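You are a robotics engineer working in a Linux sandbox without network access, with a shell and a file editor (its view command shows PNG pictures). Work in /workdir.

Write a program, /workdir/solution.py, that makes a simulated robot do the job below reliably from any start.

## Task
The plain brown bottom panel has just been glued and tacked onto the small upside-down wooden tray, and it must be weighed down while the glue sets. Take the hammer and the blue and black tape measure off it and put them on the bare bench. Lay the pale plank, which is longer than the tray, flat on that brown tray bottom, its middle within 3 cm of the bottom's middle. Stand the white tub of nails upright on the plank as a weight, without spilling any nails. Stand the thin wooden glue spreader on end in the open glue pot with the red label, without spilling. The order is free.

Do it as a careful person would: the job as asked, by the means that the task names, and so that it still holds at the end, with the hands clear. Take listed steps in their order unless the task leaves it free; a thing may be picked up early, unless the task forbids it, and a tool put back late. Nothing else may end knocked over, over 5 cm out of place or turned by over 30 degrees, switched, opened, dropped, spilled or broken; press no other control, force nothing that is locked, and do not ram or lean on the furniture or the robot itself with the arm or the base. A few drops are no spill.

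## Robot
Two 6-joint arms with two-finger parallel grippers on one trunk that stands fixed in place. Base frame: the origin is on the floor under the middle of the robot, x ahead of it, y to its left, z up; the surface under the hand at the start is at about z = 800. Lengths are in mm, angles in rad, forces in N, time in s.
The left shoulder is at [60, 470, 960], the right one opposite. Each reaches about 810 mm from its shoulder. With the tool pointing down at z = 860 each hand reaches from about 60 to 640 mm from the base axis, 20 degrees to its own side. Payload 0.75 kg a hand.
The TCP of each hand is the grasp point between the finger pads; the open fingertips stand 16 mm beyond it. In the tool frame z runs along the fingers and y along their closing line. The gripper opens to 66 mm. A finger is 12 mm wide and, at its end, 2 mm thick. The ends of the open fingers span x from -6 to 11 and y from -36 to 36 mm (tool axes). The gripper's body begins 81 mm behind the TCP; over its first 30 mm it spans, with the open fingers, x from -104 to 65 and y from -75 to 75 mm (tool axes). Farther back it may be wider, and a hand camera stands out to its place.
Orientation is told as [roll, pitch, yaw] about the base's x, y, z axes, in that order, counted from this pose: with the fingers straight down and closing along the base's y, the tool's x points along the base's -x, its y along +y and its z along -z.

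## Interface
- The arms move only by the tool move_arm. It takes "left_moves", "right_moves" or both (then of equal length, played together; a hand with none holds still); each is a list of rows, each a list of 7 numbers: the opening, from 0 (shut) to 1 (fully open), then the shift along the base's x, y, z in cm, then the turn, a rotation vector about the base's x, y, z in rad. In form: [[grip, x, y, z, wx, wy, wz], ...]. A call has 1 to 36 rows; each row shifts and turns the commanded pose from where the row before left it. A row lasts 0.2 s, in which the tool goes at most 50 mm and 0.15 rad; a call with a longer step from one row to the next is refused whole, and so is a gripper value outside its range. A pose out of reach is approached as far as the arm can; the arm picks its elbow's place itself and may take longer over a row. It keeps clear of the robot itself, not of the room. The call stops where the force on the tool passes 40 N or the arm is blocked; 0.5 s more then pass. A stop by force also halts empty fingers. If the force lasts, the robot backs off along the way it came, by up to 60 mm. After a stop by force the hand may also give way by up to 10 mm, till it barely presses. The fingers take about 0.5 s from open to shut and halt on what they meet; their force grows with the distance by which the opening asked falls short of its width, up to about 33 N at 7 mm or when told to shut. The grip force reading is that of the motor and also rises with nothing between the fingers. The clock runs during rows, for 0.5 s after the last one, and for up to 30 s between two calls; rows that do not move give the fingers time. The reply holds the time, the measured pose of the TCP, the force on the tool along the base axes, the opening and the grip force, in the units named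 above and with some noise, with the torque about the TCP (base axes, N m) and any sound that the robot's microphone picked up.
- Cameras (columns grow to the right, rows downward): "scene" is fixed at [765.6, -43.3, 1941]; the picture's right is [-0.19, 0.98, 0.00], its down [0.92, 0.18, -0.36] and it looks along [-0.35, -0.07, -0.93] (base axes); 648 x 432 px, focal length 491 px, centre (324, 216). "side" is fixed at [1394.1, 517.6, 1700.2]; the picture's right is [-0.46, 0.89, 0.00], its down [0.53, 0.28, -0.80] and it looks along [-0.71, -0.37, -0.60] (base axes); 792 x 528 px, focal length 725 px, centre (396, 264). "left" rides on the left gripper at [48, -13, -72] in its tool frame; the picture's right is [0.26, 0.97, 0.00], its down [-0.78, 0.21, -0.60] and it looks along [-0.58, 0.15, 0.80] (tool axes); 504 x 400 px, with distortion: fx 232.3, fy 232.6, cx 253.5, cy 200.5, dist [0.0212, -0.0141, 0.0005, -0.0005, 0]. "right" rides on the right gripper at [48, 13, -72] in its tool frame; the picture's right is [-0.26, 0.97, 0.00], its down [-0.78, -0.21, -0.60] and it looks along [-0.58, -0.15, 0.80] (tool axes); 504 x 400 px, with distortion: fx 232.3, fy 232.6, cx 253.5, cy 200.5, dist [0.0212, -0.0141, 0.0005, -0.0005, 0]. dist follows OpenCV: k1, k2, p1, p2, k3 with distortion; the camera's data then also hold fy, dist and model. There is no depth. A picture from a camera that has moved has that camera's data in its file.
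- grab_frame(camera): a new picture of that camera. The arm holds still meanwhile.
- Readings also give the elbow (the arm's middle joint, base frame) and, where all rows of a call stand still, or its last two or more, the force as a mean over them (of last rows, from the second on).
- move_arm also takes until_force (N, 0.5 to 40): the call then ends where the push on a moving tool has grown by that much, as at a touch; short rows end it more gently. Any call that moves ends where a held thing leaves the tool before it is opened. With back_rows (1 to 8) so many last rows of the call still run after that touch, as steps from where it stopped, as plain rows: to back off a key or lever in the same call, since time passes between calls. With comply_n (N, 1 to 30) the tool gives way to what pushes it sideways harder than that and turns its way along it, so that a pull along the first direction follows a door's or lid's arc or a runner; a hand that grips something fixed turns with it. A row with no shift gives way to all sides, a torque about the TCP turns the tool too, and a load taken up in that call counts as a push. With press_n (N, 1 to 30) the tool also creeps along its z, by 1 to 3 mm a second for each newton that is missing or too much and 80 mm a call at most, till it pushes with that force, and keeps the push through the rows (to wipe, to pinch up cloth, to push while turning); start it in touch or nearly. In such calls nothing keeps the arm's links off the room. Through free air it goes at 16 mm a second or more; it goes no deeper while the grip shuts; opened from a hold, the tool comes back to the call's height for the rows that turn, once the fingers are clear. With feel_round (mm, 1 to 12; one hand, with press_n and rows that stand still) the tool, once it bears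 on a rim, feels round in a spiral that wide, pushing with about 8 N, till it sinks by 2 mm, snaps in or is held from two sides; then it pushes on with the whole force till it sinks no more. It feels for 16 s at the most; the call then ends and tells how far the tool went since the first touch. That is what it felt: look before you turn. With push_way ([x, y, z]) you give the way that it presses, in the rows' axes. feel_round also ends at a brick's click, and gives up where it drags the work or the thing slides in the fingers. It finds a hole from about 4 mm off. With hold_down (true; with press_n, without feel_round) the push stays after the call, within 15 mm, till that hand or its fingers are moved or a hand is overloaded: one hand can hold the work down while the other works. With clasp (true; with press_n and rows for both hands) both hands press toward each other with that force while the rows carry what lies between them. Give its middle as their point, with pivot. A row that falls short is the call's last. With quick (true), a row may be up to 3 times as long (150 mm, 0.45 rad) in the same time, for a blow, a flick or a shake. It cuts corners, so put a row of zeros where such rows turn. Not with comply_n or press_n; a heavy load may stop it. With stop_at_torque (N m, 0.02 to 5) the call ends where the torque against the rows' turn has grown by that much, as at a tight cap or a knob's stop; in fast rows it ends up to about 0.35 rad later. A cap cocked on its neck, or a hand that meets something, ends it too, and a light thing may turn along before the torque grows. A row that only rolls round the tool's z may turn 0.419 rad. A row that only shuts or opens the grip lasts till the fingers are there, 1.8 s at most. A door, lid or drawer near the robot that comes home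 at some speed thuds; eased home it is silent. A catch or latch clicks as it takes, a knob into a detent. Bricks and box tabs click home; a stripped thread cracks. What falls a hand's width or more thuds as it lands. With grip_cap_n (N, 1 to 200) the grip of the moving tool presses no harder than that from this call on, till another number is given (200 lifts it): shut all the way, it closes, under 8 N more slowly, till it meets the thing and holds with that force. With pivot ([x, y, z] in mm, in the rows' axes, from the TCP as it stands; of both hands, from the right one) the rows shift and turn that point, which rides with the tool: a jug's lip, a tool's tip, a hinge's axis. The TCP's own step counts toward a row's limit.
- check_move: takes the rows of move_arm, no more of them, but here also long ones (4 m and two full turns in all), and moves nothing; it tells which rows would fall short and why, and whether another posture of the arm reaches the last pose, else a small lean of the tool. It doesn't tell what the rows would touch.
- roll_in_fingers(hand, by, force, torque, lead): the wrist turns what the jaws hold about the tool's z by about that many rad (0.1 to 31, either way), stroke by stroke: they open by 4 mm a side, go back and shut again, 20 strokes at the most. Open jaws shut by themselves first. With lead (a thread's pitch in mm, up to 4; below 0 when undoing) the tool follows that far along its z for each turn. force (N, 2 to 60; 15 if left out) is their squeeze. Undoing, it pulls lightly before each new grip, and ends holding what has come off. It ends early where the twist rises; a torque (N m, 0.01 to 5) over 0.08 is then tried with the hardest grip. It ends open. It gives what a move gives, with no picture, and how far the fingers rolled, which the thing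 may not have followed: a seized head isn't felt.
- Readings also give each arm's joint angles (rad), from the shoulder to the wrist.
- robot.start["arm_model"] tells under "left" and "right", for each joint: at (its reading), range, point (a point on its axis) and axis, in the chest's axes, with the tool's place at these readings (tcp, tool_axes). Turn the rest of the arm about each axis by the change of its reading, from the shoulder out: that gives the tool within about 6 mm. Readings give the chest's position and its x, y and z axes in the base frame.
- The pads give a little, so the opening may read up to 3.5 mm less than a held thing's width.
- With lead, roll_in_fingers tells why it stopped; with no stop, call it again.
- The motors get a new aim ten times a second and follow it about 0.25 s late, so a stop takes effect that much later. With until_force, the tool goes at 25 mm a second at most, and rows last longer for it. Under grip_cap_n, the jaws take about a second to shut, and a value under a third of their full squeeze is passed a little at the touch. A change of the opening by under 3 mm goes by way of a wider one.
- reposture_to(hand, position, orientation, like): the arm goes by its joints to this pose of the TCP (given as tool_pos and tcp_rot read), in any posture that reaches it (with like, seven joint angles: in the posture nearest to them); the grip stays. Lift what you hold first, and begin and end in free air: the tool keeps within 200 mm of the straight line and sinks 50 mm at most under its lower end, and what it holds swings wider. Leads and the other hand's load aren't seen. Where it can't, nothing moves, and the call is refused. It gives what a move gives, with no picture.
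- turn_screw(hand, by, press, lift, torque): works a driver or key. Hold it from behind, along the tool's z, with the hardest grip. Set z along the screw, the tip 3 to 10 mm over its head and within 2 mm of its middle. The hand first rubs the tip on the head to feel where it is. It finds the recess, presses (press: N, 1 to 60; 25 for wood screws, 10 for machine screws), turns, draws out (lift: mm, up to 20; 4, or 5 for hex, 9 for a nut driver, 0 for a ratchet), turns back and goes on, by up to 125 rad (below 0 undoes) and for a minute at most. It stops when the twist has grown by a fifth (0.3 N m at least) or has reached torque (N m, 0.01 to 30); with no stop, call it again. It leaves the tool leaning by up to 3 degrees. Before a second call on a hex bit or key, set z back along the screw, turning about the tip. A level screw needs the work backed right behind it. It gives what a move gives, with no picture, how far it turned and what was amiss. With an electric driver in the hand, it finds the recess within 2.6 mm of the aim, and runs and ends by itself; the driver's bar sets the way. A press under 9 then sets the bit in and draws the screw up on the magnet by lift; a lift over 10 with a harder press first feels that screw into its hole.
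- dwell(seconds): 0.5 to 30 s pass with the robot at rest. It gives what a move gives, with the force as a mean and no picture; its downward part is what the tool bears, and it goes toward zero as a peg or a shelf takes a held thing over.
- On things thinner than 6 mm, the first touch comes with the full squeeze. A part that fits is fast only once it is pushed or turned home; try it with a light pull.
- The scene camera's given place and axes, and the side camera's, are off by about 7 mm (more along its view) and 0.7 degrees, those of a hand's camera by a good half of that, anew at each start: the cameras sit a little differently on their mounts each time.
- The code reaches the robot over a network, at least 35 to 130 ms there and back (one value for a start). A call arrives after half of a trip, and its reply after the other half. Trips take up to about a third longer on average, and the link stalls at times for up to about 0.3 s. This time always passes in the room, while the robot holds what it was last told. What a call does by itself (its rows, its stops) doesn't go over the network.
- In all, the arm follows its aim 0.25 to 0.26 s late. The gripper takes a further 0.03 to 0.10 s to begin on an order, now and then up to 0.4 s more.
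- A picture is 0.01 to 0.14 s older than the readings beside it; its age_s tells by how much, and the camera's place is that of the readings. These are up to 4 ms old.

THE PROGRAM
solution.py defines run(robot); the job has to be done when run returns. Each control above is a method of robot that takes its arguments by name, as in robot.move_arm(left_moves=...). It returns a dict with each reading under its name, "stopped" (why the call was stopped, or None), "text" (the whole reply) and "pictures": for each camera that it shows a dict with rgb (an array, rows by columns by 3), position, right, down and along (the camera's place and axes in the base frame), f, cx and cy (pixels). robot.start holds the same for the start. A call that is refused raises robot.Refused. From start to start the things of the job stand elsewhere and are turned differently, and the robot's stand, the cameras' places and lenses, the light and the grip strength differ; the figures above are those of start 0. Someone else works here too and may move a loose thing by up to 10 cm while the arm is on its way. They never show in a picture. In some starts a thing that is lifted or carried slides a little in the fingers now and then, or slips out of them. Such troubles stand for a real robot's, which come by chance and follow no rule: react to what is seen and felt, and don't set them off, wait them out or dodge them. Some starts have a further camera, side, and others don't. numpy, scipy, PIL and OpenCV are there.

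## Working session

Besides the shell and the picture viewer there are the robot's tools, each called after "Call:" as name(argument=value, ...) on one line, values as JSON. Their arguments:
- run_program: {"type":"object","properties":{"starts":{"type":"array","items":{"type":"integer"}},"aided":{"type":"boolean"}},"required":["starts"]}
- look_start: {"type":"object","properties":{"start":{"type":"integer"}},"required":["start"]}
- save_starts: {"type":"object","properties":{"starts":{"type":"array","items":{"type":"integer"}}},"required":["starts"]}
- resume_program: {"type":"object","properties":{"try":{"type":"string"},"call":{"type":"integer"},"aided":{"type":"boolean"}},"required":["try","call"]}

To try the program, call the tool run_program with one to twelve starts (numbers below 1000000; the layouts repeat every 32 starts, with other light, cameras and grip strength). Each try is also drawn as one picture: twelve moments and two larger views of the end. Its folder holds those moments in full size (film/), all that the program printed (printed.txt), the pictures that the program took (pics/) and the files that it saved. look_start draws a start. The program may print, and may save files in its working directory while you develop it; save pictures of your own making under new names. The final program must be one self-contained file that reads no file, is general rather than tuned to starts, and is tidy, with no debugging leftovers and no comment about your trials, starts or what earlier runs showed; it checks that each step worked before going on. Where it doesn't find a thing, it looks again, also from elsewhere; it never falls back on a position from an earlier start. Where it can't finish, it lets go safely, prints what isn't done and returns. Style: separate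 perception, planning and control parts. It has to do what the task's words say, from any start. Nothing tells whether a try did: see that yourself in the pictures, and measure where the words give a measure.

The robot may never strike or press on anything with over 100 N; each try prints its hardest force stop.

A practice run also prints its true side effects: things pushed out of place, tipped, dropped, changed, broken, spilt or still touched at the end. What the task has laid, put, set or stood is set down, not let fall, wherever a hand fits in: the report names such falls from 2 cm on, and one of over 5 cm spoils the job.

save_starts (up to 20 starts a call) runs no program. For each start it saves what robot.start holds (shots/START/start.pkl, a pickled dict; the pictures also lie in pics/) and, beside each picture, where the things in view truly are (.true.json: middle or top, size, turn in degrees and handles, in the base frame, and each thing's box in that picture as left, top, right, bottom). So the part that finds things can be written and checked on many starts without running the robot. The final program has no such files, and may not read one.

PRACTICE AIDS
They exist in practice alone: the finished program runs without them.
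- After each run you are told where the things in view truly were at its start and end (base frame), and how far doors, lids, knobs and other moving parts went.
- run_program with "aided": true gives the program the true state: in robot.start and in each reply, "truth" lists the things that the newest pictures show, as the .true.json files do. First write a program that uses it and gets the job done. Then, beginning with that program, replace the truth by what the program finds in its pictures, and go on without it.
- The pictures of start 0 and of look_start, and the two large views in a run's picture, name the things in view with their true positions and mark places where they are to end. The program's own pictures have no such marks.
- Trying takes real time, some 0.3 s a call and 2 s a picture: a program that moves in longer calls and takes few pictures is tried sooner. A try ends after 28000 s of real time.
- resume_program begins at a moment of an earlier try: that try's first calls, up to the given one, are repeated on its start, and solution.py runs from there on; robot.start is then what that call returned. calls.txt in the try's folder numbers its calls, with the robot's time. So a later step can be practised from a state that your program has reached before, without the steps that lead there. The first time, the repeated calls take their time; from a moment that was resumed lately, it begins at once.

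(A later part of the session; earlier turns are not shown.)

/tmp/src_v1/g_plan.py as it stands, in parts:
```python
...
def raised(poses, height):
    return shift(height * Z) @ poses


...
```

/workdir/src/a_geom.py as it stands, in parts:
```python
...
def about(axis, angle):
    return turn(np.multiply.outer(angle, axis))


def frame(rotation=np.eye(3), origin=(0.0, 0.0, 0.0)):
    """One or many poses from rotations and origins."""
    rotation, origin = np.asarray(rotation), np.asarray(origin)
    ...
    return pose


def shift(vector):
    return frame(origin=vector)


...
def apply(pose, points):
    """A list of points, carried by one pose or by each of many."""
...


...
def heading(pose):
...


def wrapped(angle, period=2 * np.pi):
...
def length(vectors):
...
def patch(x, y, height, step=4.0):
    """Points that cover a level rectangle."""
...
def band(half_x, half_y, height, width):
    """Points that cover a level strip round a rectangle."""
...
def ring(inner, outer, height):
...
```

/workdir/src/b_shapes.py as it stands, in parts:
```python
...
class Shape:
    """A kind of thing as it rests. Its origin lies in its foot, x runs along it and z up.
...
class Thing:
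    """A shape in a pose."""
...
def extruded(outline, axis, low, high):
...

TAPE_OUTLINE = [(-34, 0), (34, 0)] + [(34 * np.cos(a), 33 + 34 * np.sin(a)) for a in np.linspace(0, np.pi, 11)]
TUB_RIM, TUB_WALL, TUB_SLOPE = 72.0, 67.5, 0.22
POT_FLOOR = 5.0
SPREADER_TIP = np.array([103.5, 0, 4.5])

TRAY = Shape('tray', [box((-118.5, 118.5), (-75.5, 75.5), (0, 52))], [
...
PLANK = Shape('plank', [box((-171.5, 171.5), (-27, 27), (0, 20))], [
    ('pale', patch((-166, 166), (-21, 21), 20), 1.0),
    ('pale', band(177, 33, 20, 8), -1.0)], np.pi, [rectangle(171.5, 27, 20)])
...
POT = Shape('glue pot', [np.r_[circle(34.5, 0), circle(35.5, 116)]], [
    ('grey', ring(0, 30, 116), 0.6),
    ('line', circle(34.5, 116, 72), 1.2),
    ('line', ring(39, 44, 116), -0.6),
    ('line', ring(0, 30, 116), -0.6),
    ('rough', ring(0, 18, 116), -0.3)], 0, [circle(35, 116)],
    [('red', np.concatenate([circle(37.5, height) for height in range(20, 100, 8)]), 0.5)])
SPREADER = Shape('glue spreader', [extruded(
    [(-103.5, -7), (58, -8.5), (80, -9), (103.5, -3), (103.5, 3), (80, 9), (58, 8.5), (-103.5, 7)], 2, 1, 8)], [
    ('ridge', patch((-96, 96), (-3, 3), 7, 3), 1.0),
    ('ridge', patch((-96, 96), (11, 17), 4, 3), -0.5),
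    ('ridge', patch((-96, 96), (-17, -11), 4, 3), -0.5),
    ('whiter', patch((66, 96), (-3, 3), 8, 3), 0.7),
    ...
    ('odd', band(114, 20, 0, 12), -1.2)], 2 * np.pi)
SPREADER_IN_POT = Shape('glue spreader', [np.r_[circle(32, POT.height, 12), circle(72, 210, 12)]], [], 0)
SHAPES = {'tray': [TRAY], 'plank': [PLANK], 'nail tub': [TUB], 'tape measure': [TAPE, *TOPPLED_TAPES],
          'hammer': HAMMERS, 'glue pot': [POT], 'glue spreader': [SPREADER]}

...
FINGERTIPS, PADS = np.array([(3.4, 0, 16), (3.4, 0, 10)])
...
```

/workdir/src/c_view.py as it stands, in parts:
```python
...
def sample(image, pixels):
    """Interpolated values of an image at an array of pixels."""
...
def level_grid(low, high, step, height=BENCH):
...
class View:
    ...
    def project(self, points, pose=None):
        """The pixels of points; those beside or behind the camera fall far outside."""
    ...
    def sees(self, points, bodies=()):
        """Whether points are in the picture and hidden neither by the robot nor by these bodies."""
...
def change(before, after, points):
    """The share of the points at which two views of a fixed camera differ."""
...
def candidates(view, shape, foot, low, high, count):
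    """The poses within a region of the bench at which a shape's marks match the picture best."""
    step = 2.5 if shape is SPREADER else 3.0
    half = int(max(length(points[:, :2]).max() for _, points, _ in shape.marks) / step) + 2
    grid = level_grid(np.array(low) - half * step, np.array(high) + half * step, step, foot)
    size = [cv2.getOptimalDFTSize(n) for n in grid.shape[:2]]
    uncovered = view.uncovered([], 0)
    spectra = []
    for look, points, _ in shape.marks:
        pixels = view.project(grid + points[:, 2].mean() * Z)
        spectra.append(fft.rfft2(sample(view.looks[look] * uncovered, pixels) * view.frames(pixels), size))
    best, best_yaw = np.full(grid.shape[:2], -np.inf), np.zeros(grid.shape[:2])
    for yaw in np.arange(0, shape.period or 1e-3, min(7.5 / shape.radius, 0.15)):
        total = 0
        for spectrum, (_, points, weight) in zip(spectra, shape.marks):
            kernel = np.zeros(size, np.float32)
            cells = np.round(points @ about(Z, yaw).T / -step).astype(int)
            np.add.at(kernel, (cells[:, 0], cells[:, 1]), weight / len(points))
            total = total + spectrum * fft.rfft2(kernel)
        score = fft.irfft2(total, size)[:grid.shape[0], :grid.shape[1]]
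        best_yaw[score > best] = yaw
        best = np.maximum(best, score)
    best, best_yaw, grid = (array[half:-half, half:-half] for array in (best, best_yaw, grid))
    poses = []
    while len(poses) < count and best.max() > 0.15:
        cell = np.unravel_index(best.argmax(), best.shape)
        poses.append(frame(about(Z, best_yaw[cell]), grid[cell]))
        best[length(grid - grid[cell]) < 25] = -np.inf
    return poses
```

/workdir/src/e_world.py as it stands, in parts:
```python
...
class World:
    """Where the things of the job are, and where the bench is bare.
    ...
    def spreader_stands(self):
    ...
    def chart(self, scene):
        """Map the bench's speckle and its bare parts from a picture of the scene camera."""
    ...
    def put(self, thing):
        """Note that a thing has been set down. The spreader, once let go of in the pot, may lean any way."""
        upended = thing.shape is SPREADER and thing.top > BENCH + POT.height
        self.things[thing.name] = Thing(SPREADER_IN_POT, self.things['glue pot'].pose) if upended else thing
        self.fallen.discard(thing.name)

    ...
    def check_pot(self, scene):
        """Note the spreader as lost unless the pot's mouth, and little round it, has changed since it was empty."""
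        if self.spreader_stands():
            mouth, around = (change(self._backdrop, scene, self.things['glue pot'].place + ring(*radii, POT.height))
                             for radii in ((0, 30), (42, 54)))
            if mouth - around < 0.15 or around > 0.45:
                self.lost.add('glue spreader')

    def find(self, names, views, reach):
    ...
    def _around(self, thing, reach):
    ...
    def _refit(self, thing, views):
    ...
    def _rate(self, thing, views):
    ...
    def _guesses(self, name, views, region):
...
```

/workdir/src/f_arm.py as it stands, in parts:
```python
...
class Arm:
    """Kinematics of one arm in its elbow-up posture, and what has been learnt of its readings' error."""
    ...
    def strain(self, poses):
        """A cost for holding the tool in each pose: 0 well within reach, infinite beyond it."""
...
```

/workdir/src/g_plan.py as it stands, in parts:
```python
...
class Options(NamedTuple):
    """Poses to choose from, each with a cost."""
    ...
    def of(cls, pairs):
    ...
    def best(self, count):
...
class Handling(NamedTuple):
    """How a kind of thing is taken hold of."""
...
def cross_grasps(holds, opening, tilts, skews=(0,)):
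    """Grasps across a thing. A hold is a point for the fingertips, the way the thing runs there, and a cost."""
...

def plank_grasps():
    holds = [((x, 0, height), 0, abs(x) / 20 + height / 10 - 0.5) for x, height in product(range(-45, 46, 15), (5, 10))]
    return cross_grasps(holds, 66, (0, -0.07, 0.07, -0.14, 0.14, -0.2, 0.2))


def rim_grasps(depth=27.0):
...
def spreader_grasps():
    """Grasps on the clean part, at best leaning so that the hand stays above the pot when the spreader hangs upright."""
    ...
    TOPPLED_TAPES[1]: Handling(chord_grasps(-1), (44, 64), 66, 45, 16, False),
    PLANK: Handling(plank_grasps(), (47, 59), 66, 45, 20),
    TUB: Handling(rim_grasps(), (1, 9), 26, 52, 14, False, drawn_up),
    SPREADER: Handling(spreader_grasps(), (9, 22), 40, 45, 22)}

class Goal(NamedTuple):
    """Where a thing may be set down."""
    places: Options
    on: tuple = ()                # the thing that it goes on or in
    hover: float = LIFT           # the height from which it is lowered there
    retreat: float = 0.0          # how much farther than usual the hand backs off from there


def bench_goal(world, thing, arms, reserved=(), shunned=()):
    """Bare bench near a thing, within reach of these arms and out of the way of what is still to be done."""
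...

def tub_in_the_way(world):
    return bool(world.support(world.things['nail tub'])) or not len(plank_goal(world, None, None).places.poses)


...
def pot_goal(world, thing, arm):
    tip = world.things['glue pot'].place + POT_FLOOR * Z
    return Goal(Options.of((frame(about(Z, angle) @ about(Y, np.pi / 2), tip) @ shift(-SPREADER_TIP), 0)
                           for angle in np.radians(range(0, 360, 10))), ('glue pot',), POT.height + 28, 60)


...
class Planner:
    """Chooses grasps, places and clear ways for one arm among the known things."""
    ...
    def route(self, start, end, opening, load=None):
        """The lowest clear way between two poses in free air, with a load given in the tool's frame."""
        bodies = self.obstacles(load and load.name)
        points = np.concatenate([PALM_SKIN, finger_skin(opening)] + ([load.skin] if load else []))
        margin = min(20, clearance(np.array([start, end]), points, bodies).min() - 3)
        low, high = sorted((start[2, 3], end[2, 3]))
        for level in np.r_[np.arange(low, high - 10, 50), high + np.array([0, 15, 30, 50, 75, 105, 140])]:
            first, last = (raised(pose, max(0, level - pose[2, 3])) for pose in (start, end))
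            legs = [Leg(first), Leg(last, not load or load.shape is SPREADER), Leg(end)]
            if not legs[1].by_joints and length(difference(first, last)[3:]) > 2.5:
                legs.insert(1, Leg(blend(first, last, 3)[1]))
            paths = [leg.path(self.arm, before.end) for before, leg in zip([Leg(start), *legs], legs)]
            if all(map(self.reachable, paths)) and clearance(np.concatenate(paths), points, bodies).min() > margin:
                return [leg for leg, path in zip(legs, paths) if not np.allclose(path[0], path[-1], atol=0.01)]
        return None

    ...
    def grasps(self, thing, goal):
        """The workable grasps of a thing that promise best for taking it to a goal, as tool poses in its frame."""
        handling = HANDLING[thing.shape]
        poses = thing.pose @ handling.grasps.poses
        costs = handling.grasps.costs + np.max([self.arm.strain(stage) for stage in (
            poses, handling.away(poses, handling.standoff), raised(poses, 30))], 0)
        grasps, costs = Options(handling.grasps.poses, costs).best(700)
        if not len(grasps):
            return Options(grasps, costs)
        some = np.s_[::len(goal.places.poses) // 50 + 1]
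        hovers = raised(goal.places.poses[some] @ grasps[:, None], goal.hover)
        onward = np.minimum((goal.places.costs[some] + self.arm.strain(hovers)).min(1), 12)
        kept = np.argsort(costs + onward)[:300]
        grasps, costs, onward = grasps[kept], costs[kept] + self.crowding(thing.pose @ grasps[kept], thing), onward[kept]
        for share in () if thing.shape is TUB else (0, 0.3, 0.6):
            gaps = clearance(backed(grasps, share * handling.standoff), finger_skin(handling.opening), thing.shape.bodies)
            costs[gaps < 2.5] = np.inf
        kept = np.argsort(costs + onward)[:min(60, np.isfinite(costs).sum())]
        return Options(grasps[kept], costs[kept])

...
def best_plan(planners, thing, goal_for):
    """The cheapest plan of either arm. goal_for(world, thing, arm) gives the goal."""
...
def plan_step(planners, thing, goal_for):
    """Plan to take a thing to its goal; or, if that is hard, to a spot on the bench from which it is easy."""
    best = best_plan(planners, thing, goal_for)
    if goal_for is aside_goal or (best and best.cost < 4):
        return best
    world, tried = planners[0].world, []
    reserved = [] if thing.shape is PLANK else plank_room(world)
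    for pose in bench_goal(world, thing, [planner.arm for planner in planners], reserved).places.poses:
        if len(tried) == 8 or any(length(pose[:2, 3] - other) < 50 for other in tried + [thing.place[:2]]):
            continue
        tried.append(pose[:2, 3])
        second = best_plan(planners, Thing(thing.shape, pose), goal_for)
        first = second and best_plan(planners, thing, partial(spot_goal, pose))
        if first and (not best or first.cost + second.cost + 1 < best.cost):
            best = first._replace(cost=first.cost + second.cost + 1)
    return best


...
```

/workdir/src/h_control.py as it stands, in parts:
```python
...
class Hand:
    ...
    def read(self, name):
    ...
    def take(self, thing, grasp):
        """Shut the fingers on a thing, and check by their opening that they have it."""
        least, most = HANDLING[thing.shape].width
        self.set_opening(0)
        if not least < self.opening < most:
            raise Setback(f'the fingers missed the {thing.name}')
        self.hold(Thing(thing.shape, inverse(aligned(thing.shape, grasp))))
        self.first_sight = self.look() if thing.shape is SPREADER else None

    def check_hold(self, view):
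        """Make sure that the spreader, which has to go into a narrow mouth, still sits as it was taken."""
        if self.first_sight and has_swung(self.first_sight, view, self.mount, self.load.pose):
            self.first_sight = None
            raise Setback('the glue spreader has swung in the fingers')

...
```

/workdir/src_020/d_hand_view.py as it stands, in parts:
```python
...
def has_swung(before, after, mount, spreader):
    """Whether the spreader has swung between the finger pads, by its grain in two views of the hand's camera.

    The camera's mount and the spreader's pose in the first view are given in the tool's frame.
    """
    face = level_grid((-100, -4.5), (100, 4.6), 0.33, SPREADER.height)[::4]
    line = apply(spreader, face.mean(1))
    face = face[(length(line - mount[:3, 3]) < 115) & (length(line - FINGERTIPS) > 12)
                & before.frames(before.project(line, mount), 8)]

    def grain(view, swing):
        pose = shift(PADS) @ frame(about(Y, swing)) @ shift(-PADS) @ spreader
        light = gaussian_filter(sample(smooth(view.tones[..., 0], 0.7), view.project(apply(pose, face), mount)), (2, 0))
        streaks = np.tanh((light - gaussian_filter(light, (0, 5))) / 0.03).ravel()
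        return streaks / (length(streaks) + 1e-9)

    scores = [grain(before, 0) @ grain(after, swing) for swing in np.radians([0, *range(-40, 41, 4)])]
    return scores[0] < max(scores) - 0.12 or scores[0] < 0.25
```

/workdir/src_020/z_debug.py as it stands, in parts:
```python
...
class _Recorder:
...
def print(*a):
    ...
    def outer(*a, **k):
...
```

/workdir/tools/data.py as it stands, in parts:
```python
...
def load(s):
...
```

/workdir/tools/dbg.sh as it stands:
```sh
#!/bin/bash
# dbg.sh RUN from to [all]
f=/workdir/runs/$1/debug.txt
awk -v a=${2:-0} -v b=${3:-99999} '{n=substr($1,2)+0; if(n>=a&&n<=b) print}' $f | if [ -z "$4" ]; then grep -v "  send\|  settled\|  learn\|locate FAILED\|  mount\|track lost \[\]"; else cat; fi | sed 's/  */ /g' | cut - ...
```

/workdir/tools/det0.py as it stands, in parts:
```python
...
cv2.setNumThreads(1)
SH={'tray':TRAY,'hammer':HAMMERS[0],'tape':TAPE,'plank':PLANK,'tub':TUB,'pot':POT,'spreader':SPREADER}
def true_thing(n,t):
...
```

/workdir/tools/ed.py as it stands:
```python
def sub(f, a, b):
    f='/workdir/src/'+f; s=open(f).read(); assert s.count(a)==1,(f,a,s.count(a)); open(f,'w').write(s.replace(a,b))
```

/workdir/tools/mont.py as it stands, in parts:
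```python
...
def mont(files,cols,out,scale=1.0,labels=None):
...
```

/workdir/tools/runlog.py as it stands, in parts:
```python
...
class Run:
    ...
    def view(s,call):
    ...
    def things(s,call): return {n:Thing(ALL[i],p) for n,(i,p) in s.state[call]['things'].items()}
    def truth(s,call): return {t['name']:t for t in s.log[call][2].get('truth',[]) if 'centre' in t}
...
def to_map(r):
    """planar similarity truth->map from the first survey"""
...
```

Call:
run_program(starts=[139,140,141,142,143,144], aided=true)

```text
start 139: the program ran to its end; ended at 838 s after 367 calls; force stops 0; side effects: plank tipped; picture: runs/025_start139/film.png
truly, at the start (base frame, mm): tape measure middle [457.0, -85.0, 885.0], turned -91.0 degrees; concrete bench top [930.0, 60.0, 800.0], turned 90.0 degrees; hammer middle [535.0, -84.0, 863.0], turned 90.0 degrees; plank middle [354.0, -146.0, 810.0], turned 90.0 degrees; tray bottom middle [510.0, -36.0, 849.0], turned 90.0 degrees; nail tub middle [571.0, 208.0, 827.0], turned 164.0 degrees; glue spreader middle [421.0, 441.0, 805.0], turned 33.0 degrees; glue pot top [313.0, 242.0, 804.0], turned -54.0 degrees; glue pot middle [313.0, 242.0, 858.0], turned -54.0 degrees; tray frame middle [480.0, -635.0, 823.0], turned 94.0 degrees; long slat middle [445.0, -910.0, 806.0], turned 88.0 degrees; long slat middle [520.0, -915.0, 806.0], turned 92.0 degrees; short slat middle [370.0, -955.0, 806.0], turned 93.0 degrees; sanding block middle [310.0, -570.0, 815.0], turned 98.0 degrees; short slat middle [300.0, -950.0, 806.0], turned 86.0 degrees; tray frame middle [510.0, -36.0, 823.0], turned 90.0 degrees
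truly, at the end (base frame, mm): tape measure middle [571.0, -446.0, 834.0], turned 110.0 degrees; concrete bench top [930.0, 60.0, 800.0], turned 90.0 degrees; hammer middle [533.0, -374.0, 811.0], turned 65.0 degrees; plank middle [510.0, -46.0, 862.0], turned 90.0 degrees; tray bottom middle [510.0, -36.0, 849.0], turned 90.0 degrees; nail tub middle [509.0, -40.0, 899.0], turned 147.0 degrees; glue spreader middle [303.0, 228.0, 897.0], turned -118.0 degrees; glue pot top [313.0, 242.0, 804.0], turned -54.0 degrees; timber block middle [350.0, 800.0, 822.0], turned 95.0 degrees; short slat middle [300.0, -950.0, 806.0], turned 86.0 degrees; sanding block middle [310.0, -570.0, 815.0], turned 98.0 degrees; short slat middle [370.0, -955.0, 806.0], turned 93.0 degrees
t122 FORCED DROP tape measure 7 21
t123 Setback: the tape measure slipped out of the fingers
t278 FORCED DROP hammer 10 17
t279 Setback: the hammer slipped out of the fingers
t365 Not where it was: hammer
t496 FORCED DROP plank 4 13
t497 Setback: the plank slipped out of the fingers
t734 FORCED DROP glue spreader 29 30
t735 Setback: the glue spreader slipped out of the fingers
t838 Not done, or not seen to be done: the glue spreader into the pot
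t838 cpu 311 calls 368

start 140: the program ran to its end; ended at 697 s after 282 calls; force stops 0; side effects: plank was dropped, not set down; plank was let fall 9 cm into its place; picture: runs/025_start140/film.png
truly, at the start (base frame, mm): tape measure middle [460.0, -144.0, 885.0], turned 90.0 degrees; concrete bench top [930.0, 60.0, 800.0], turned 90.0 degrees; hammer middle [535.0, -132.0, 863.0], turned 90.0 degrees; plank middle [321.0, -157.0, 810.0], turned 90.0 degrees; tray bottom middle [510.0, -84.0, 849.0], turned 90.0 degrees; nail tub middle [520.0, 237.0, 827.0], turned 178.0 degrees; glue spreader middle [315.0, 382.0, 805.0], turned -53.0 degrees; glue pot top [353.0, 132.0, 804.0], turned 132.0 degrees; glue pot middle [353.0, 132.0, 858.0], turned 132.0 degrees; tray frame middle [510.0, -84.0, 823.0], turned 90.0 degrees; dry leaf middle [618.0, -380.0, 805.0], turned 26.0 degrees; dry leaf middle [671.0, -391.0, 802.0], turned 25.0 degrees; sanding block middle [310.0, -570.0, 815.0], turned 98.0 degrees
truly, at the end (base frame, mm): tape measure middle [583.0, -447.0, 834.0], turned -107.0 degrees; concrete bench top [930.0, 60.0, 800.0], turned 90.0 degrees; hammer middle [537.0, -392.0, 811.0], turned 62.0 degrees; plank middle [403.0, -125.0, 810.0], turned 90.0 degrees; tray bottom middle [511.0, -83.0, 849.0], turned 90.0 degrees; nail tub middle [520.0, 237.0, 827.0], turned 178.0 degrees; glue spreader middle [246.0, 115.0, 808.0], turned -53.0 degrees; glue pot top [353.0, 132.0, 804.0], turned 131.0 degrees; timber block middle [350.0, 800.0, 822.0], turned 95.0 degrees; short slat middle [300.0, -950.0, 806.0], turned 86.0 degrees; sanding block middle [310.0, -570.0, 815.0], turned 98.0 degrees; short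 slat middle [370.0, -955.0, 806.0], turned 93.0 degrees
t121 FORCED DROP tape measure 5 14
t122 Setback: the tape measure slipped out of the fingers
t270 FORCED DROP hammer 10 18
t271 Setback: the hammer slipped out of the fingers
t353 Not where it was: hammer
t474 FORCED DROP plank 5 15
t475 Setback: the plank slipped out of the fingers
t554 Not where it was: glue spreader
t562 Not where it was: glue spreader
t602 FORCED DROP glue spreader 21 28
t603 Setback: the glue spreader slipped out of the fingers
t697 Not done, or not seen to be done: the plank onto the middle of the tray
t697 Not done, or not seen to be done: the nail tub onto the plank
t697 Not done, or not seen to be done: the glue spreader into the pot
t697 cpu 318 calls 283

start 141: the program ran to its end; ended at 1029 s after 502 calls; force stops 0; side effects: glue stick was dropped, not set down; picture: runs/025_start141/film.png
truly, at the start (base frame, mm): tape measure middle [510.0, -222.0, 885.0], turned 90.0 degrees; concrete bench top [980.0, 10.0, 800.0], turned 90.0 degrees; hammer middle [585.0, -210.0, 863.0], turned 90.0 degrees; plank middle [301.0, -237.0, 810.0], turned 90.0 degrees; tray bottom middle [560.0, -162.0, 849.0], turned 90.0 degrees; nail tub middle [588.0, 92.0, 827.0], turned 97.0 degrees; glue spreader middle [491.0, 399.0, 805.0], turned -73.0 degrees; glue pot top [436.0, 164.0, 804.0], turned -44.0 degrees; glue pot middle [436.0, 164.0, 858.0], turned -44.0 degrees; tray frame middle [560.0, -162.0, 823.0], turned 90.0 degrees; dry leaf middle [668.0, -430.0, 805.0], turned 26.0 degrees; sanding block middle [360.0, -620.0, 815.0], turned 98.0 degrees
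truly, at the end (base frame, mm): tape measure middle [417.0, -214.0, 833.0], turned 90.0 degrees; hammer middle [593.0, -480.0, 811.0], turned 128.0 degrees; plank middle [563.0, -162.0, 862.0], turned 90.0 degrees; tray bottom middle [559.0, -162.0, 849.0], turned 90.0 degrees; nail tub middle [567.0, -163.0, 899.0], turned 35.0 degrees; glue spreader middle [481.0, 361.0, 809.0], turned -138.0 degrees; glue pot top [436.0, 164.0, 804.0], turned -44.0 degrees; nail middle [400.0, 710.0, 847.0], turned 95.0 degrees; sanding block middle [360.0, -620.0, 815.0], turned 98.0 degrees; timber block middle [400.0, 750.0, 822.0], turned 95.0 degrees
t117 FORCED DROP tape measure 2 7
t190 FORCED DROP hammer 11 17
t191 Setback: the hammer slipped out of the fingers
t367 FORCED DROP plank 7 17
t368 Setback: the plank slipped out of the fingers
t700 FORCED DROP glue spreader 93 104
t701 Setback: the glue spreader slipped out of the fingers
t770 Setback: the fingers missed the glue spreader
t819 Setback: the fingers missed the glue spreader
t864 Setback: the fingers missed the glue spreader
t911 Setback: the fingers missed the glue spreader
t959 Setback: the fingers missed the glue spreader
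t989 Not where it was: glue spreader
t1017 Setback: the fingers missed the glue spreader
t1029 Not done, or not seen to be done: the glue spreader into the pot
t1029 cpu 409 calls 503

start 142: the program ran to its end; ended at 670 s after 262 calls; force stops 0; side effects: plank was dropped, not set down; plank was let fall 9 cm into its place; picture: runs/025_start142/film.png
truly, at the start (base frame, mm): tape measure middle [460.0, -171.0, 885.0], turned 90.0 degrees; concrete bench top [930.0, 10.0, 800.0], turned 90.0 degrees; hammer middle [535.0, -159.0, 863.0], turned 90.0 degrees; plank middle [358.0, -197.0, 810.0], turned 90.0 degrees; tray bottom middle [510.0, -111.0, 849.0], turned 90.0 degrees; nail tub middle [553.0, 176.0, 827.0], turned 172.0 degrees; glue spreader middle [321.0, 323.0, 805.0], turned 179.0 degrees; glue pot top [312.0, 139.0, 804.0], turned 71.0 degrees; glue pot middle [312.0, 139.0, 858.0], turned 71.0 degrees; tray frame middle [510.0, -111.0, 823.0], turned 90.0 degrees; dry leaf middle [618.0, -430.0, 805.0], turned 26.0 degrees
truly, at the end (base frame, mm): tape measure middle [405.0, -469.0, 833.0], turned 94.0 degrees; hammer middle [492.0, -429.0, 811.0], turned 97.0 degrees; plank middle [397.0, -167.0, 810.0], turned 88.0 degrees; tray bottom middle [510.0, -111.0, 849.0], turned 89.0 degrees; nail tub middle [553.0, 176.0, 827.0], turned 172.0 degrees; glue spreader middle [311.0, 122.0, 898.0], turned -100.0 degrees; glue pot top [312.0, 139.0, 804.0], turned 71.0 degrees; timber block middle [350.0, 750.0, 822.0], turned 95.0 degrees; sanding block middle [310.0, -620.0, 815.0], turned 98.0 degrees; short slat middle [300.0, -1000.0, 806.0], turned 86.0 degrees; hand brush middle [430.0, 1020.0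, 839.0], turned 176.0 degrees
t124 FORCED DROP tape measure 4 14
t125 Setback: the tape measure slipped out of the fingers
t265 FORCED DROP hammer 11 19
t266 Setback: the hammer slipped out of the fingers
t454 FORCED DROP plank 3 12
t455 Setback: the plank slipped out of the fingers
t565 FORCED DROP glue spreader 28 29
t566 Setback: the glue spreader slipped out of the fingers
t670 Not done, or not seen to be done: the plank onto the middle of the tray
t670 Not done, or not seen to be done: the nail tub onto the plank
t670 Not done, or not seen to be done: the glue spreader into the pot
t670 cpu 306 calls 263

start 143: the program ran to its end; ended at 1487 s after 510 calls; force stops 0; side effects: plank tipped; plank was dropped, not set down; plank was let fall 7 cm into its place; picture: runs/025_start143/film.png
truly, at the start (base frame, mm): tape measure middle [510.0, -176.0, 885.0], turned 90.0 degrees; concrete bench top [980.0, 60.0, 800.0], turned 90.0 degrees; hammer middle [585.0, -164.0, 863.0], turned 90.0 degrees; plank middle [330.0, -156.0, 810.0], turned 90.0 degrees; tray bottom middle [560.0, -116.0, 849.0], turned 90.0 degrees; nail tub middle [609.0, 106.0, 827.0], turned -152.0 degrees; glue spreader middle [506.0, 379.0, 805.0], turned -89.0 degrees; glue pot top [335.0, 197.0, 804.0], turned -116.0 degrees; glue pot middle [335.0, 197.0, 858.0], turned -116.0 degrees; sanding block middle [360.0, -570.0, 815.0], turned 98.0 degrees; tray frame middle [530.0, -635.0, 823.0], turned 94.0 degrees; short slat middle [350.0, -950.0, 806.0], turned 86.0 degrees; short slat middle [420.0, -955.0, 806.0], turned 93.0 degrees; long slat middle [495.0, -910.0, 806.0], turned 88.0 degrees; long slat middle [570.0, -915.0, 806.0], turned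 92.0 degrees; tray frame middle [560.0, -116.0, 823.0], turned 90.0 degrees
truly, at the end (base frame, mm): tape measure middle [416.0, -195.0, 833.0], turned 95.0 degrees; concrete bench top [980.0, 60.0, 800.0], turned 90.0 degrees; hammer middle [423.0, -471.0, 811.0], turned 96.0 degrees; plank middle [444.0, -144.0, 827.0], turned 110.0 degrees; tray bottom middle [567.0, -111.0, 849.0], turned 93.0 degrees; nail tub middle [609.0, 106.0, 827.0], turned -152.0 degrees; glue spreader middle [420.0, 165.0, 808.0], turned -76.0 degrees; glue pot top [335.0, 197.0, 804.0], turned -116.0 degrees; timber block middle [400.0, 800.0, 822.0], turned 95.0 degrees; short slat middle [350.0, -950.0, 806.0], turned 86.0 degrees; sanding block middle [360.0, -570.0, 815.0], turned 98.0 degrees
t118 FORCED DROP tape measure 2 7
t200 FORCED DROP hammer 11 17
t201 Setback: the hammer slipped out of the fingers
t414 FORCED DROP plank 8 18
t415 Setback: the plank slipped out of the fingers
t587 FORCED DROP glue spreader 30 36
t588 Setback: the glue spreader slipped out of the fingers
t750 Setback: the fingers missed the glue spreader
t893 Not where it was: glue spreader
t909 Not where it was: glue spreader
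t909 Setback: the way to the glue spreader has to be planned anew
t1083 Setback: the fingers missed the glue spreader
t1253 Setback: the fingers missed the glue spreader
t1410 Setback: the fingers missed the glue spreader
t1440 Not where it was: glue spreader
t1440 Setback: the way to the glue spreader has to be planned anew
t1487 Not done, or not seen to be done: the plank onto the middle of the tray
t1487 Not done, or not seen to be done: the nail tub onto the plank
t1487 Not done, or not seen to be done: the glue spreader into the pot
t1487 cpu 571 calls 511

start 144: the program ran to its end; ended at 1181 s after 539 calls; force stops 0; side effects: plank tipped; picture: runs/025_start144/film.png
truly, at the start (base frame, mm): tape measure middle [460.0, -67.0, 885.0], turned 90.0 degrees; concrete bench top [930.0, 10.0, 800.0], turned 90.0 degrees; hammer middle [536.0, -55.0, 863.0], turned 90.0 degrees; plank middle [278.0, 21.0, 810.0], turned 90.0 degrees; tray bottom middle [510.0, -7.0, 849.0], turned 90.0 degrees; nail tub middle [531.0, 219.0, 827.0], turned 164.0 degrees; glue spreader middle [506.0, 453.0, 805.0], turned -125.0 degrees; glue pot top [380.0, 304.0, 804.0], turned -156.0 degrees; sanding block middle [310.0, -620.0, 815.0], turned 98.0 degrees; glue pot middle [380.0, 304.0, 858.0], turned -156.0 degrees; tray frame middle [480.0, -685.0, 823.0], turned 94.0 degrees; glue pot lid middle [650.0, 400.0, 805.0], turned 90.0 degrees; dry leaf middle [655.0, -622.0, 803.0], turned 33.0 degrees; long slat middle [445.0, -960.0, 806.0], turned 88.0 degrees; dry leaf middle [692.0, -558.0, 805.0], turned -61.0 degrees; long slat middle [520.0, -965.0, 806.0], turned 92.0 degrees
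truly, at the end (base frame, mm): tape measure middle [447.0, -284.0, 834.0], turned -48.0 degrees; concrete bench top [930.0, 10.0, 800.0], turned 90.0 degrees; hammer middle [287.0, 357.0, 811.0], turned 74.0 degrees; plank middle [511.0, -7.0, 862.0], turned 83.0 degrees; tray bottom middle [510.0, -7.0, 849.0], turned 90.0 degrees; nail tub middle [515.0, -11.0, 899.0], turned 145.0 degrees; glue spreader middle [459.0, 298.0, 809.0], turned -89.0 degrees; glue pot top [380.0, 304.0, 804.0], turned -156.0 degrees; timber block middle [350.0, 750.0, 822.0], turned 95.0 degrees; sanding block middle [310.0, -620.0, 815.0], turned 98.0 degrees; short slat middle [300.0, -1000.0, 806.0], turned 86.0 degrees; short slat middle [370.0, -1005.0, 806.0], turned 93.0 degrees
t113 FORCED DROP tape measure 5 11
t114 Setback: the tape measure slipped out of the fingers
t268 FORCED DROP hammer 10 15
t270 Setback: the hammer slipped out of the fingers
t513 FORCED DROP plank 7 18
t514 Setback: the plank slipped out of the fingers
t747 FORCED DROP glue spreader 14 24
t748 Setback: the glue spreader slipped out of the fingers
t898 Setback: the fingers missed the glue spreader
t946 Setback: the fingers missed the glue spreader
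t1001 Setback: the fingers missed the glue spreader
t1054 Setback: the fingers missed the glue spreader
t1083 Not where it was: glue spreader
t1083 Setback: the way to the glue spreader has to be planned anew
t1138 Not where it was: glue spreader
t1138 Setback: the way to the glue spreader has to be planned anew
t1181 Not done, or not seen to be done: the glue spreader into the pot
t1181 cpu 446 calls 540
```

```bash
cd /workdir && for s in 141 143 144; do echo == $s; grep -B1 "missed" runs/025_start$s/debug.txt | grep -c send; grep -n "send" runs/025_start$s/debug.txt | awk '{print $NF}' | sort -n | uniq -c | awk '$2>3 && $2<12' | tr '\n' ';'; echo; done; W=210 tools/dbg.sh 025_start140 190 999 | grep -v "track lost"; cd tools; export OMP_NUM_THREADS=1; python3 - <<'EOF'
from runlog import *
from over import draw
ims=[]
for name in ('025_start141','025_start143','025_start144','025_start140'):
    r=Run(name); f,_=to_map(r)
    c0=[int(l[1:].split()[0]) for l in open(r.dir+'/debug.txt') if 'FORCED DROP glue' in l][0]
    sc=[s['call'] for s in r.states if s['call']>c0 and s['camera']=='scene'][0]
    t=r.truth(sc).get('glue spreader'); print(name,t)
    p=np.r_[f(t['centre']),808]; R=about(Z,np.radians(t['yaw']))
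    near=sorted((s['call'] for s in r.states if s['call']>c0 and s['camera']!='scene' and r.view(s['call']).sees(p+np.outer([-60,0,60],R[:,0])).all()),key=lambda c:length(r.state[c]['pose'][:3,3]-p))
    for c in [sc]+near[:1]+near[-1:]:
        v=r.view(c); g=level_grid((-40,-130),(40,130),0.5,0)[...,[1,0,2]]@R.T+p
        ims.append(sample(np.ascontiguousarray(v.rgb[...,::-1]),v.project(g)))
    while len(ims)%3: ims.append(ims[-1]*0)
mont(ims,3,'/workdir/view/a.png',0.9)
EOF
```

```text
== 141
0
      3 3.3;      3 6.7;      2 6.8;      1 6.9;
== 143
0
      1 6.6;      1 6.7;      1 6.8;      1 7.0;
== 144
0
     14 3.1;      1 6.8;      3 6.9;
[199 t467] TAKEN plank open 53.4 grip 33.1
[202 t474] SOUND heard: thud
[202 t474] PRINT FORCED DROP plank 5 15
[203 t475] PRINT Setback: the plank slipped out of the fingers
[208 t486] find ['plank [ 404. -113. 862.] 90']
[218 t519] find ['plank [ 402. -123. 810.] 89']
[218 t519] PLAN plank plank_goal None
[218 t519] PLAN glue spreader pot_goal ('left', 1.4, 'tips', array([-42. , 0. , 4.2]), 'z', array([ 3.4, 0. , -9.4]), 'direct', True)
[221 t554] PRINT Not where it was: glue spreader
[226 t562] PRINT Not where it was: glue spreader
[245 t586] HELD glue spre [316. 375. 802.] 127 tilt 0.2 TRUE [315.0, 382.0, 805.0] yaw -53.0 tilt 0 z [800.0, 810.0] open 13.3
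[245 t586] TAKEN glue spreader open 13.3 grip 32.8
[250 t602] SOUND heard: thud
[250 t602] PRINT FORCED DROP glue spreader 21 28
[251 t603] PRINT Setback: the glue spreader slipped out of the fingers
[255 t610] find ['glue spreader MISSING']
[265 t643] find ['glue spreader MISSING']
[282 t697] find ['glue spreader MISSING']
[282 t697] PLAN plank plank_goal None
[282 t697] PRINT Not done, or not seen to be done: the plank onto the middle of the tray
[282 t697] PRINT Not done, or not seen to be done: the nail tub onto the plank
[282 t697] PRINT Not done, or not seen to be done: the glue spreader into the pot
[282 t697] PRINT cpu 318 calls 283
025_start141 {'name': 'glue spreader', 'centre': [494.0, 346.0, 809.0], 'size': [207.0, 20.0, 10.0], 'yaw': -138.0, 'tilt': 90, 'foot_top_z': [798.0, 820.0]}
025_start143 {'name': 'glue spreader', 'centre': [409.0, 161.0, 808.0], 'size': [207.0, 20.0, 10.0], 'yaw': -75.0, 'tilt': 90, 'foot_top_z': [796.0, 820.0]}
025_start144 {'name': 'glue spreader', 'centre': [448.0, 295.0, 809.0], 'size': [207.0, 20.0, 10.0], 'yaw': -75.0, 'tilt': 113, 'foot_top_z': [798.0, 820.0]}
025_start140 {'name': 'glue spreader', 'centre': [246.0, 115.0, 808.0], 'size': [207.0, 20.0, 10.0], 'yaw': -53.0, 'tilt': 90, 'foot_top_z': [798.0, 818.0]}
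```

View /workdir/view/a.png

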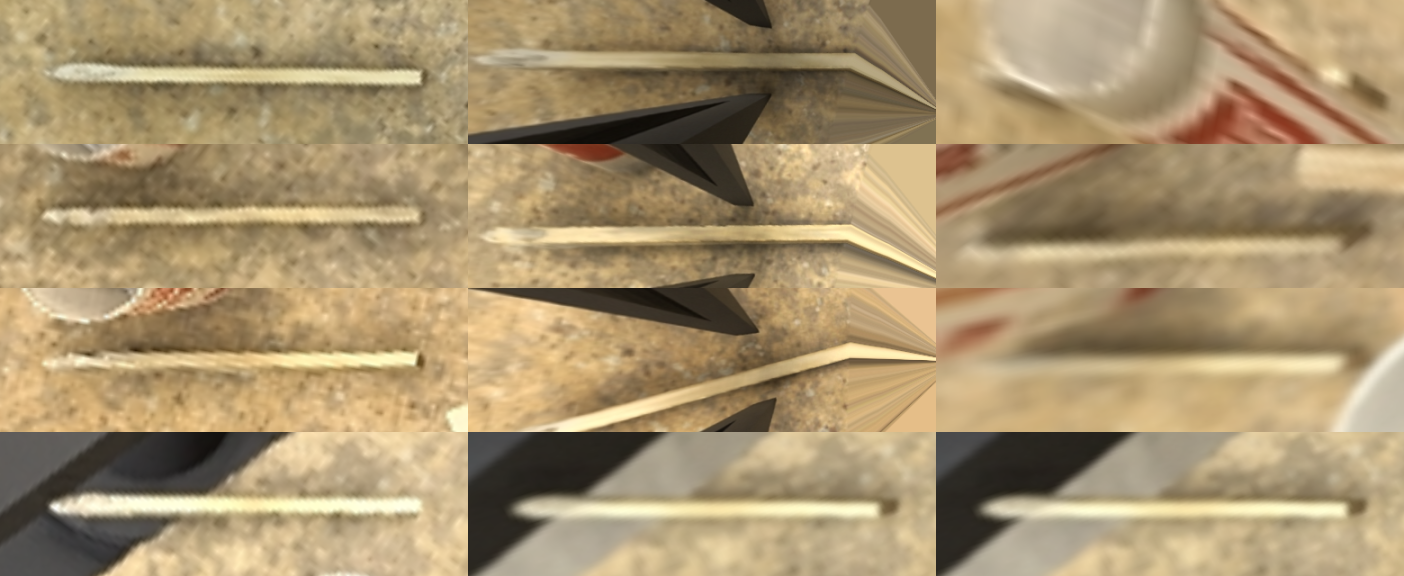

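```bash
cd /workdir/tools && grep -n "SPREADER\b\|SPREADER_TIP" ../src/*.py | cut -c1-150; python3 - <<'EOF'
from ed import sub
s=open('/workdir/src/b_shapes.py').read()
a=s.index("SPREADER = Shape("); b=s.index("SPREADER_IN_POT = ")
s=s[:a]+"SPREADERS = [spreader_shape(False), spreader_shape(True)]\n"+s[b:]
open('/workdir/src/b_shapes.py','w').write(s)
sub('b_shapes.py','''TAPE_OUTLINE =''','''def spreader_shape(on_edge):
    """The glue spreader lying flat or on its edge, with x towards its gluey end."""
    outline = [(-103.5, -7), (58, -8.5), (80, -9), (103.5, -3), (103.5, 3), (80, 9), (58, 8.5), (-103.5, 7)]
    body = extruded(outline, 1, -3.5, 3.5) + 8.5 * Z if on_edge else extruded(outline, 2, 1, 8)
    half, top = (1.5, 15) if on_edge else (3, 8)
    return Shape('glue spreader', [body], [
        ('ridge', patch((-96, 96), (-half, half), top - 1, half), 1.0),
        ('ridge', patch((-96, 96), (11, 17), 4, 3), -0.5),
        ('ridge', patch((-96, 96), (-17, -11), 4, 3), -0.5),
        ('whiter', patch((66, 96), (-half, half), top, half), 0.7),
        ('whiter', patch((-96, 40), (-half, half), top, half), -0.7),
        ('black', band(104, 8, 0, 10), -1.5),
        ('odd', band(114, 20, 0, 12), -1.2)], 2 * np.pi)


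TAPE_OUTLINE =''')
sub('b_shapes.py',"SPREADER_TIP = np.array([103.5, 0, 4.5])\n","")
sub('b_shapes.py',"'glue spreader': [SPREADER]}","'glue spreader': SPREADERS}")
sub('c_view.py',"if shape is SPREADER else","if shape in SPREADERS else")
sub('d_hand_view.py',"""    The camera's mount and the spreader's pose in the first view are given in the tool's frame.
    \"\"\"
    face = level_grid((-100, -4.5), (100, 4.6), 0.33, SPREADER.height)[::4]
    line = apply(spreader, face.mean(1))
""","""    The camera's mount, and the spreader as it is in the first view, are given in the tool's frame.
    \"\"\"
    half = spreader.shape.corners[:, 1].max() / 4 + 2.25
    face = level_grid((-100, -half), (100, half + 0.1), 0.33, spreader.shape.height)[::4]
    line = apply(spreader.pose, face.mean(1))
""")
sub('d_hand_view.py',"shift(-PADS) @ spreader\n","shift(-PADS) @ spreader.pose\n")
sub('h_control.py',"self.mount, self.load.pose):","self.mount, self.load):")
sub('h_control.py',"if thing.shape is SPREADER else","if thing.shape in SPREADERS else")
sub('e_world.py',"thing.shape is SPREADER and","thing.shape in SPREADERS and")
sub('g_plan.py',"load.shape is SPREADER)","load.shape in SPREADERS)")
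sub('g_plan.py',"""    SPREADER: Handling(spreader_grasps(), (9, 22), 40, 45, 22)}""","""    **dict.fromkeys(SPREADERS, Handling(spreader_grasps(), (4, 22), 40, 45, 22))}""")
sub('g_plan.py',"""    tip = world.things['glue pot'].place + POT_FLOOR * Z
    return Goal(Options.of((frame(about(Z, angle) @ about(Y, np.pi / 2), tip) @ shift(-SPREADER_TIP), 0)
""","""    floor = world.things['glue pot'].place + POT_FLOOR * Z
    tip = thing.shape.middle + thing.shape.corners[:, 0].max() * X
    return Goal(Options.of((frame(about(Z, angle) @ about(Y, np.pi / 2), floor) @ shift(-tip), 0)
""")
# pot
sub('e_world.py','''        """Note the spreader as lost unless the pot's mouth, and little round it, has changed since it was empty."""
        if self.spreader_stands():
            mouth, around = (change(self._backdrop, scene, self.things['glue pot'].place + ring(*radii, POT.height))
                             for radii in ((0, 30), (42, 54)))
            if mouth - around < 0.15 or around > 0.45:
                self.lost.add('glue spreader')
''','''        """Tell if the spreader is in the pot: then the pot's mouth, and little round it, has changed since it was empty."""
        name, put_in = 'glue spreader', self.spreader_stands()
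        if put_in or name in self.lost & self.fallen:
            pot = self.things['glue pot']
            mouth, around = (change(self._backdrop, scene, pot.place + ring(*radii, POT.height))
                             for radii in ((0, 30), (42, 54)))
            if mouth - around > (0.15 if put_in else 0.35) and around < 0.45:
                self.things[name] = Thing(SPREADER_IN_POT, pot.pose)
                self.lost.discard(name)
            else:
                self.lost.add(name)
''')
# plank end grasps
sub('g_plan.py','''def plank_grasps():
    holds = [((x, 0, height), 0, abs(x) / 20 + height / 10 - 0.5) for x, height in product(range(-45, 46, 15), (5, 10))]
''','''def plank_grasps():
    """Grasps near the middle; and, to draw it away from something that it lies against, near the ends."""
    holds = [((x, 0, height), 0, abs(x) / 20 + height / 10 - 0.5) for x, height in product(range(-45, 46, 15), (5, 10))]
    holds += [((side * x, 0, 5), 0, 6 + x / 40) for x, side in product((75, 105, 135, 160), (1, -1))]
''')
sub('g_plan.py','''        grasps, costs = Options(handling.grasps.poses, costs).best(700)
''','''        if goal.on and thing.shape is PLANK:
            costs[np.abs(apply(handling.grasps.poses, [FINGERTIPS])[:, 0, 0]) > 50] = np.inf
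        grasps, costs = Options(handling.grasps.poses, costs).best(700)
''')
EOF
sed -i 's/SPREADER}/SPREADERS[0]}/' det0.py; cat plan0.py | head -50
```

```text
../src/b_shapes.py:99:SPREADER_TIP = np.array([103.5, 0, 4.5])
../src/b_shapes.py:124:SPREADER = Shape('glue spreader', [extruded(
../src/b_shapes.py:135:          'hammer': HAMMERS, 'glue pot': [POT], 'glue spreader': [SPREADER]}
../src/c_view.py:269:    step = 2.5 if shape is SPREADER else 3.0
../src/d_hand_view.py:113:    face = level_grid((-100, -4.5), (100, 4.6), 0.33, SPREADER.height)[::4]
../src/e_world.py:105:        upended = thing.shape is SPREADER and thing.top > BENCH + POT.height
../src/g_plan.py:114:    SPREADER: Handling(spreader_grasps(), (9, 22), 40, 45, 22)}
../src/g_plan.py:192:    return Goal(Options.of((frame(about(Z, angle) @ about(Y, np.pi / 2), tip) @ shift(-SPREADER_TIP), 0)
../src/g_plan.py:243:            legs = [Leg(first), Leg(last, not load or load.shape is SPREADER), Leg(end)]
../src/h_control.py:181:        self.first_sight = self.look() if thing.shape is SPREADER else None
from det0 import *
from i_job import *
from types import SimpleNamespace as NS
np.set_printoptions(suppress=True,linewidth=170,precision=1)
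def layout(s):
    d,th=load(s); w=World()
    for s2 in starts():
        if all(v in th for v in NAMES.values()): break
        if s2%32==s%32: th={**load(s2)[1],**th}
    w.things={t.name:t for t in (true_thing(n,th[NAMES[n]]) for n in SH if NAMES[n] in th)}
    bare=np.zeros(World.ROOM_GRID.shape[:2],np.uint8); G=World.ROOM_GRID; bare[(G[...,0]>th['concrete bench']['top'][0]-680+5)&(G[...,1]>-510)&(G[...,1]<620)&(length(G[...,:2]-(618,-380))>50)]=1
    return d,w,bare
def one(s):
    d,w,B0=layout(s); G=World.ROOM_GRID
    T0=list(w.things.values()); relays=[]
    P=[Planner(Arm(d,h),w) for h in('left','right')]; msg=f'{s:3d}'
    job=Job.__new__(Job); job.world=w; job.hands=[NS(planner=p) for p in P]; job.tries=Counter()
    while True:
        t0=time.time(); bare=B0.copy()
        for t in w.things.values(): bare[np.min([b.distance(G+Z*(t.place[2]-800+t.shape.height*.6)) for b in t.bodies],0)<6]=0
        w._room=5*cv2.distanceTransform(bare,cv2.DIST_L2,5)
        n,pl=job.next_move()
        if not pl: break
        job.tries[n]+=1; t=w.things[n]
        p=P[pl.side=='right']; G_=pl.grasp
        dl=p.delivery(raised(t.pose@G_,LIFT),Thing(t.shape,inverse(aligned(t.shape,G_))),pl.goal(w,t,p.arm))
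        if not dl: msg+=f' | {n[:2]} NODELIVERY'; break
        placed,route=dl
        lean=np.degrees(np.arcsin(-G_[2,0])); tilt=np.degrees(np.arcsin(G_[2,1])); top=max(l.end[2,3] for l in route)-(t.pose@G_)[2,3]
        msg+=f' | {n.split()[-1][:2]} {p.arm.side[0]}{pl.cost:.1f} l{lean:.0f}'+(f' t{abs(tilt):.0f} x{(G_@np.r_[FINGERTIPS,1])[0]:.0f}' if t.shape is not TUB else '')+(f' h{top:.0f}' if 97<top<260 else '')+(f' d{length(placed.place-t.place):.0f}' if n=='hammer' else '')+(f' {time.time()-t0:.0f}s' if time.time()-t0>8 else '')
        w.put(placed)
        relays.append(placed)
    if job.undone(): msg+=f' UNDONE {job.undone()}'
    im=np.full((300,620,3),60,np.uint8); im[cv2.warpAffine(B0,np.float32([[2.5,0,-165],[0,2.5,-25]]),(620,300))>0]=140
    px=lambda p:((p[:,1::-1]+(620,-200))/2).astype(np.int32)
    for L,c in ((T0,(0,255,255)),(relays,(255,0,0)),(w.things.values(),(0,0,255))):
        for t in L:
            for b in t.bodies: cv2.polylines(im,[cv2.convexHull(px(b.corners))],True,c,1)
    return msg,im,s
if __name__=='__main__':
    R=Pool(2).map(one,[int(a) for a in sys.argv[1:]] or range(32),1)
    for m,_,_ in R: print(m)
    mont([r[1] for r in R[:12]],3,'/workdir/view/plan.png',0.8,labels=[r[2] for r in R])
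```

```bash
cd /workdir/tools && python3 - <<'EOF'
from ed import sub
sub('g_plan.py','''def plank_grasps():
    """Grasps near the middle; and, to draw it away from something that it lies against, near the ends."""
    holds = [((x, 0, height), 0, abs(x) / 20 + height / 10 - 0.5) for x, height in product(range(-45, 46, 15), (5, 10))]
    holds += [((side * x, 0, 5), 0, 6 + x / 40) for x, side in product((75, 105, 135, 160), (1, -1))]
    return cross_grasps(holds, 66, (0, -0.07, 0.07, -0.14, 0.14, -0.2, 0.2))
''','''def plank_grasps(places, heights, tilts):
    holds = [((x, 0, height), 0, abs(x) / 20 + height / 10 - 0.5) for x, height in product(places, heights)]
    return cross_grasps(holds, 66, tilts)
''')
sub('g_plan.py','''        if goal.on and thing.shape is PLANK:
            costs[np.abs(apply(handling.grasps.poses, [FINGERTIPS])[:, 0, 0]) > 50] = np.inf
''','')
sub('g_plan.py','''    PLANK: Handling(plank_grasps(), (47, 59), 66, 45, 20),''','''    PLANK: Handling(plank_grasps(range(-45, 46, 15), (5, 10), np.linspace(-0.2, 0.2, 7)), (47, 59), 66, 45, 20),''')
sub('g_plan.py','''    retreat: float = 0.0          # how much farther than usual the hand backs off from there
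''','''    retreat: float = 0.0          # how much farther than usual the hand backs off from there
    grasps: Options = None        # grasps to use in place of the usual ones
''')
sub('g_plan.py','''        poses = thing.pose @ handling.grasps.poses
        costs = handling.grasps.costs + np.max([self.arm.strain(stage) for stage in (
            poses, handling.away(poses, handling.standoff), raised(poses, 30))], 0)
        grasps, costs = Options(handling.grasps.poses, costs).best(700)
''','''        grasps, costs = goal.grasps or handling.grasps
        poses = thing.pose @ grasps
        stages = poses, handling.away(poses, handling.standoff), raised(poses, 30)
        grasps, costs = Options(grasps, costs + np.max([self.arm.strain(stage) for stage in stages], 0)).best(700)
''')
sub('g_plan.py','''def tub_in_the_way(world):''','''def drag_goal(world, thing, arm):
    """A little aside, for a plank that lies too close against something; it is drawn there by a free end."""
    poses, costs = bench_goal(world, thing, [arm]).places
    near = (np.abs(wrapped(heading(poses) - heading(thing.pose))) < 0.3) & (length(poses[:, :2, 3] - thing.place[:2]) < 140)
    return Goal(Options(poses[near], costs[near]), grasps=plank_grasps((-158, -135, -105, -75, 75, 105, 135, 158), [5], [0]))


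def tub_in_the_way(world):''')
sub('g_plan.py','''            best = first._replace(cost=first.cost + second.cost + 1)
    return best
''','''            best = first._replace(cost=first.cost + second.cost + 1)
    return best_plan(planners, thing, drag_goal) if not best and thing.shape is PLANK else best
''')
EOF
export OMP_NUM_THREADS=1; python3 - <<'EOF'
from runlog import *
for name,c0 in (('025_start140',218),('025_start142',None)):
    r=Run(name)
    c0=[int(l[1:].split()[0]) for l in open(r.dir+'/debug.txt') if 'PLAN plank plank_goal None' in l][0]
    c=[s['call'] for s in r.states if s['camera']=='scene' and s['call']>c0][0]
    c1=[s['call'] for s in r.states if s['camera']=='scene' and s['call']<c0][-1]
    w=World(); w.things=r.things(c); w.chart(r.view(c1)); print(c0,c1,w.things['plank'].place,w.things['tray'].place)
    P=[Planner(Arm(r.log[0][2],h),w) for h in('left','right')]
    pl=plan_step(P,w.things['plank'],plank_goal); print(pl and (pl.cost,pl.side,pl.goal,apply(pl.grasp,[FINGERTIPS])))
# rating of the overhanging spreader
r=Run('025_start140'); w=World(); w.things=r.things(255); w.lost={'glue spreader'}; w.fallen={'glue spreader'}
V=[r.view(s['call']) for s in r.states if 255<=s['call']<=282]
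for vs in (V[:1],V[:5],V):
    R=[w._rate(w._refit(g,vs),vs) for g in w._guesses('glue spreader',vs,w._around(w.things['glue spreader'],220))]
    R.sort(key=lambda x:-x.edges); print([(x.thing.place.round().tolist(),round(x.edges,2),x.colours and round(float(x.colours),2)) for x in R[:3]])
EOF
```

```text
218 208 [ 402.4 -123.3  800.1] [507.6 -83.5 800. ]
(np.float64(6.425595347274823), 'right', <function drag_goal at 0x7f08004d7b00>, array([[-105.,    0.,    5.]]))
204 194 [ 387.6 -171.   800. ] [ 496.5 -115.7  800. ]
(np.float64(6.24618612840004), 'right', <function drag_goal at 0x7f08004d7b00>, array([[-75.,   0.,   5.]]))
[([498.0, 336.0, 833.0], np.float64(0.42), -0.26), ([448.0, 291.0, 837.0], np.float64(0.3), 0.54), ([496.0, 331.0, 800.0], np.float64(0.27), None)]
[([270.0, 70.0, 788.0], np.float64(0.72), -0.41), ([443.0, 22.0, 855.0], np.float64(0.42), -0.2), ([291.0, 45.0, 792.0], np.float64(0.4), -0.23)]
[([433.0, 30.0, 856.0], np.float64(0.49), -0.24), ([337.0, 397.0, 797.0], np.float64(0.34), 0.1), ([335.0, 397.0, 795.0], np.float64(0.33), 0.09)]
```

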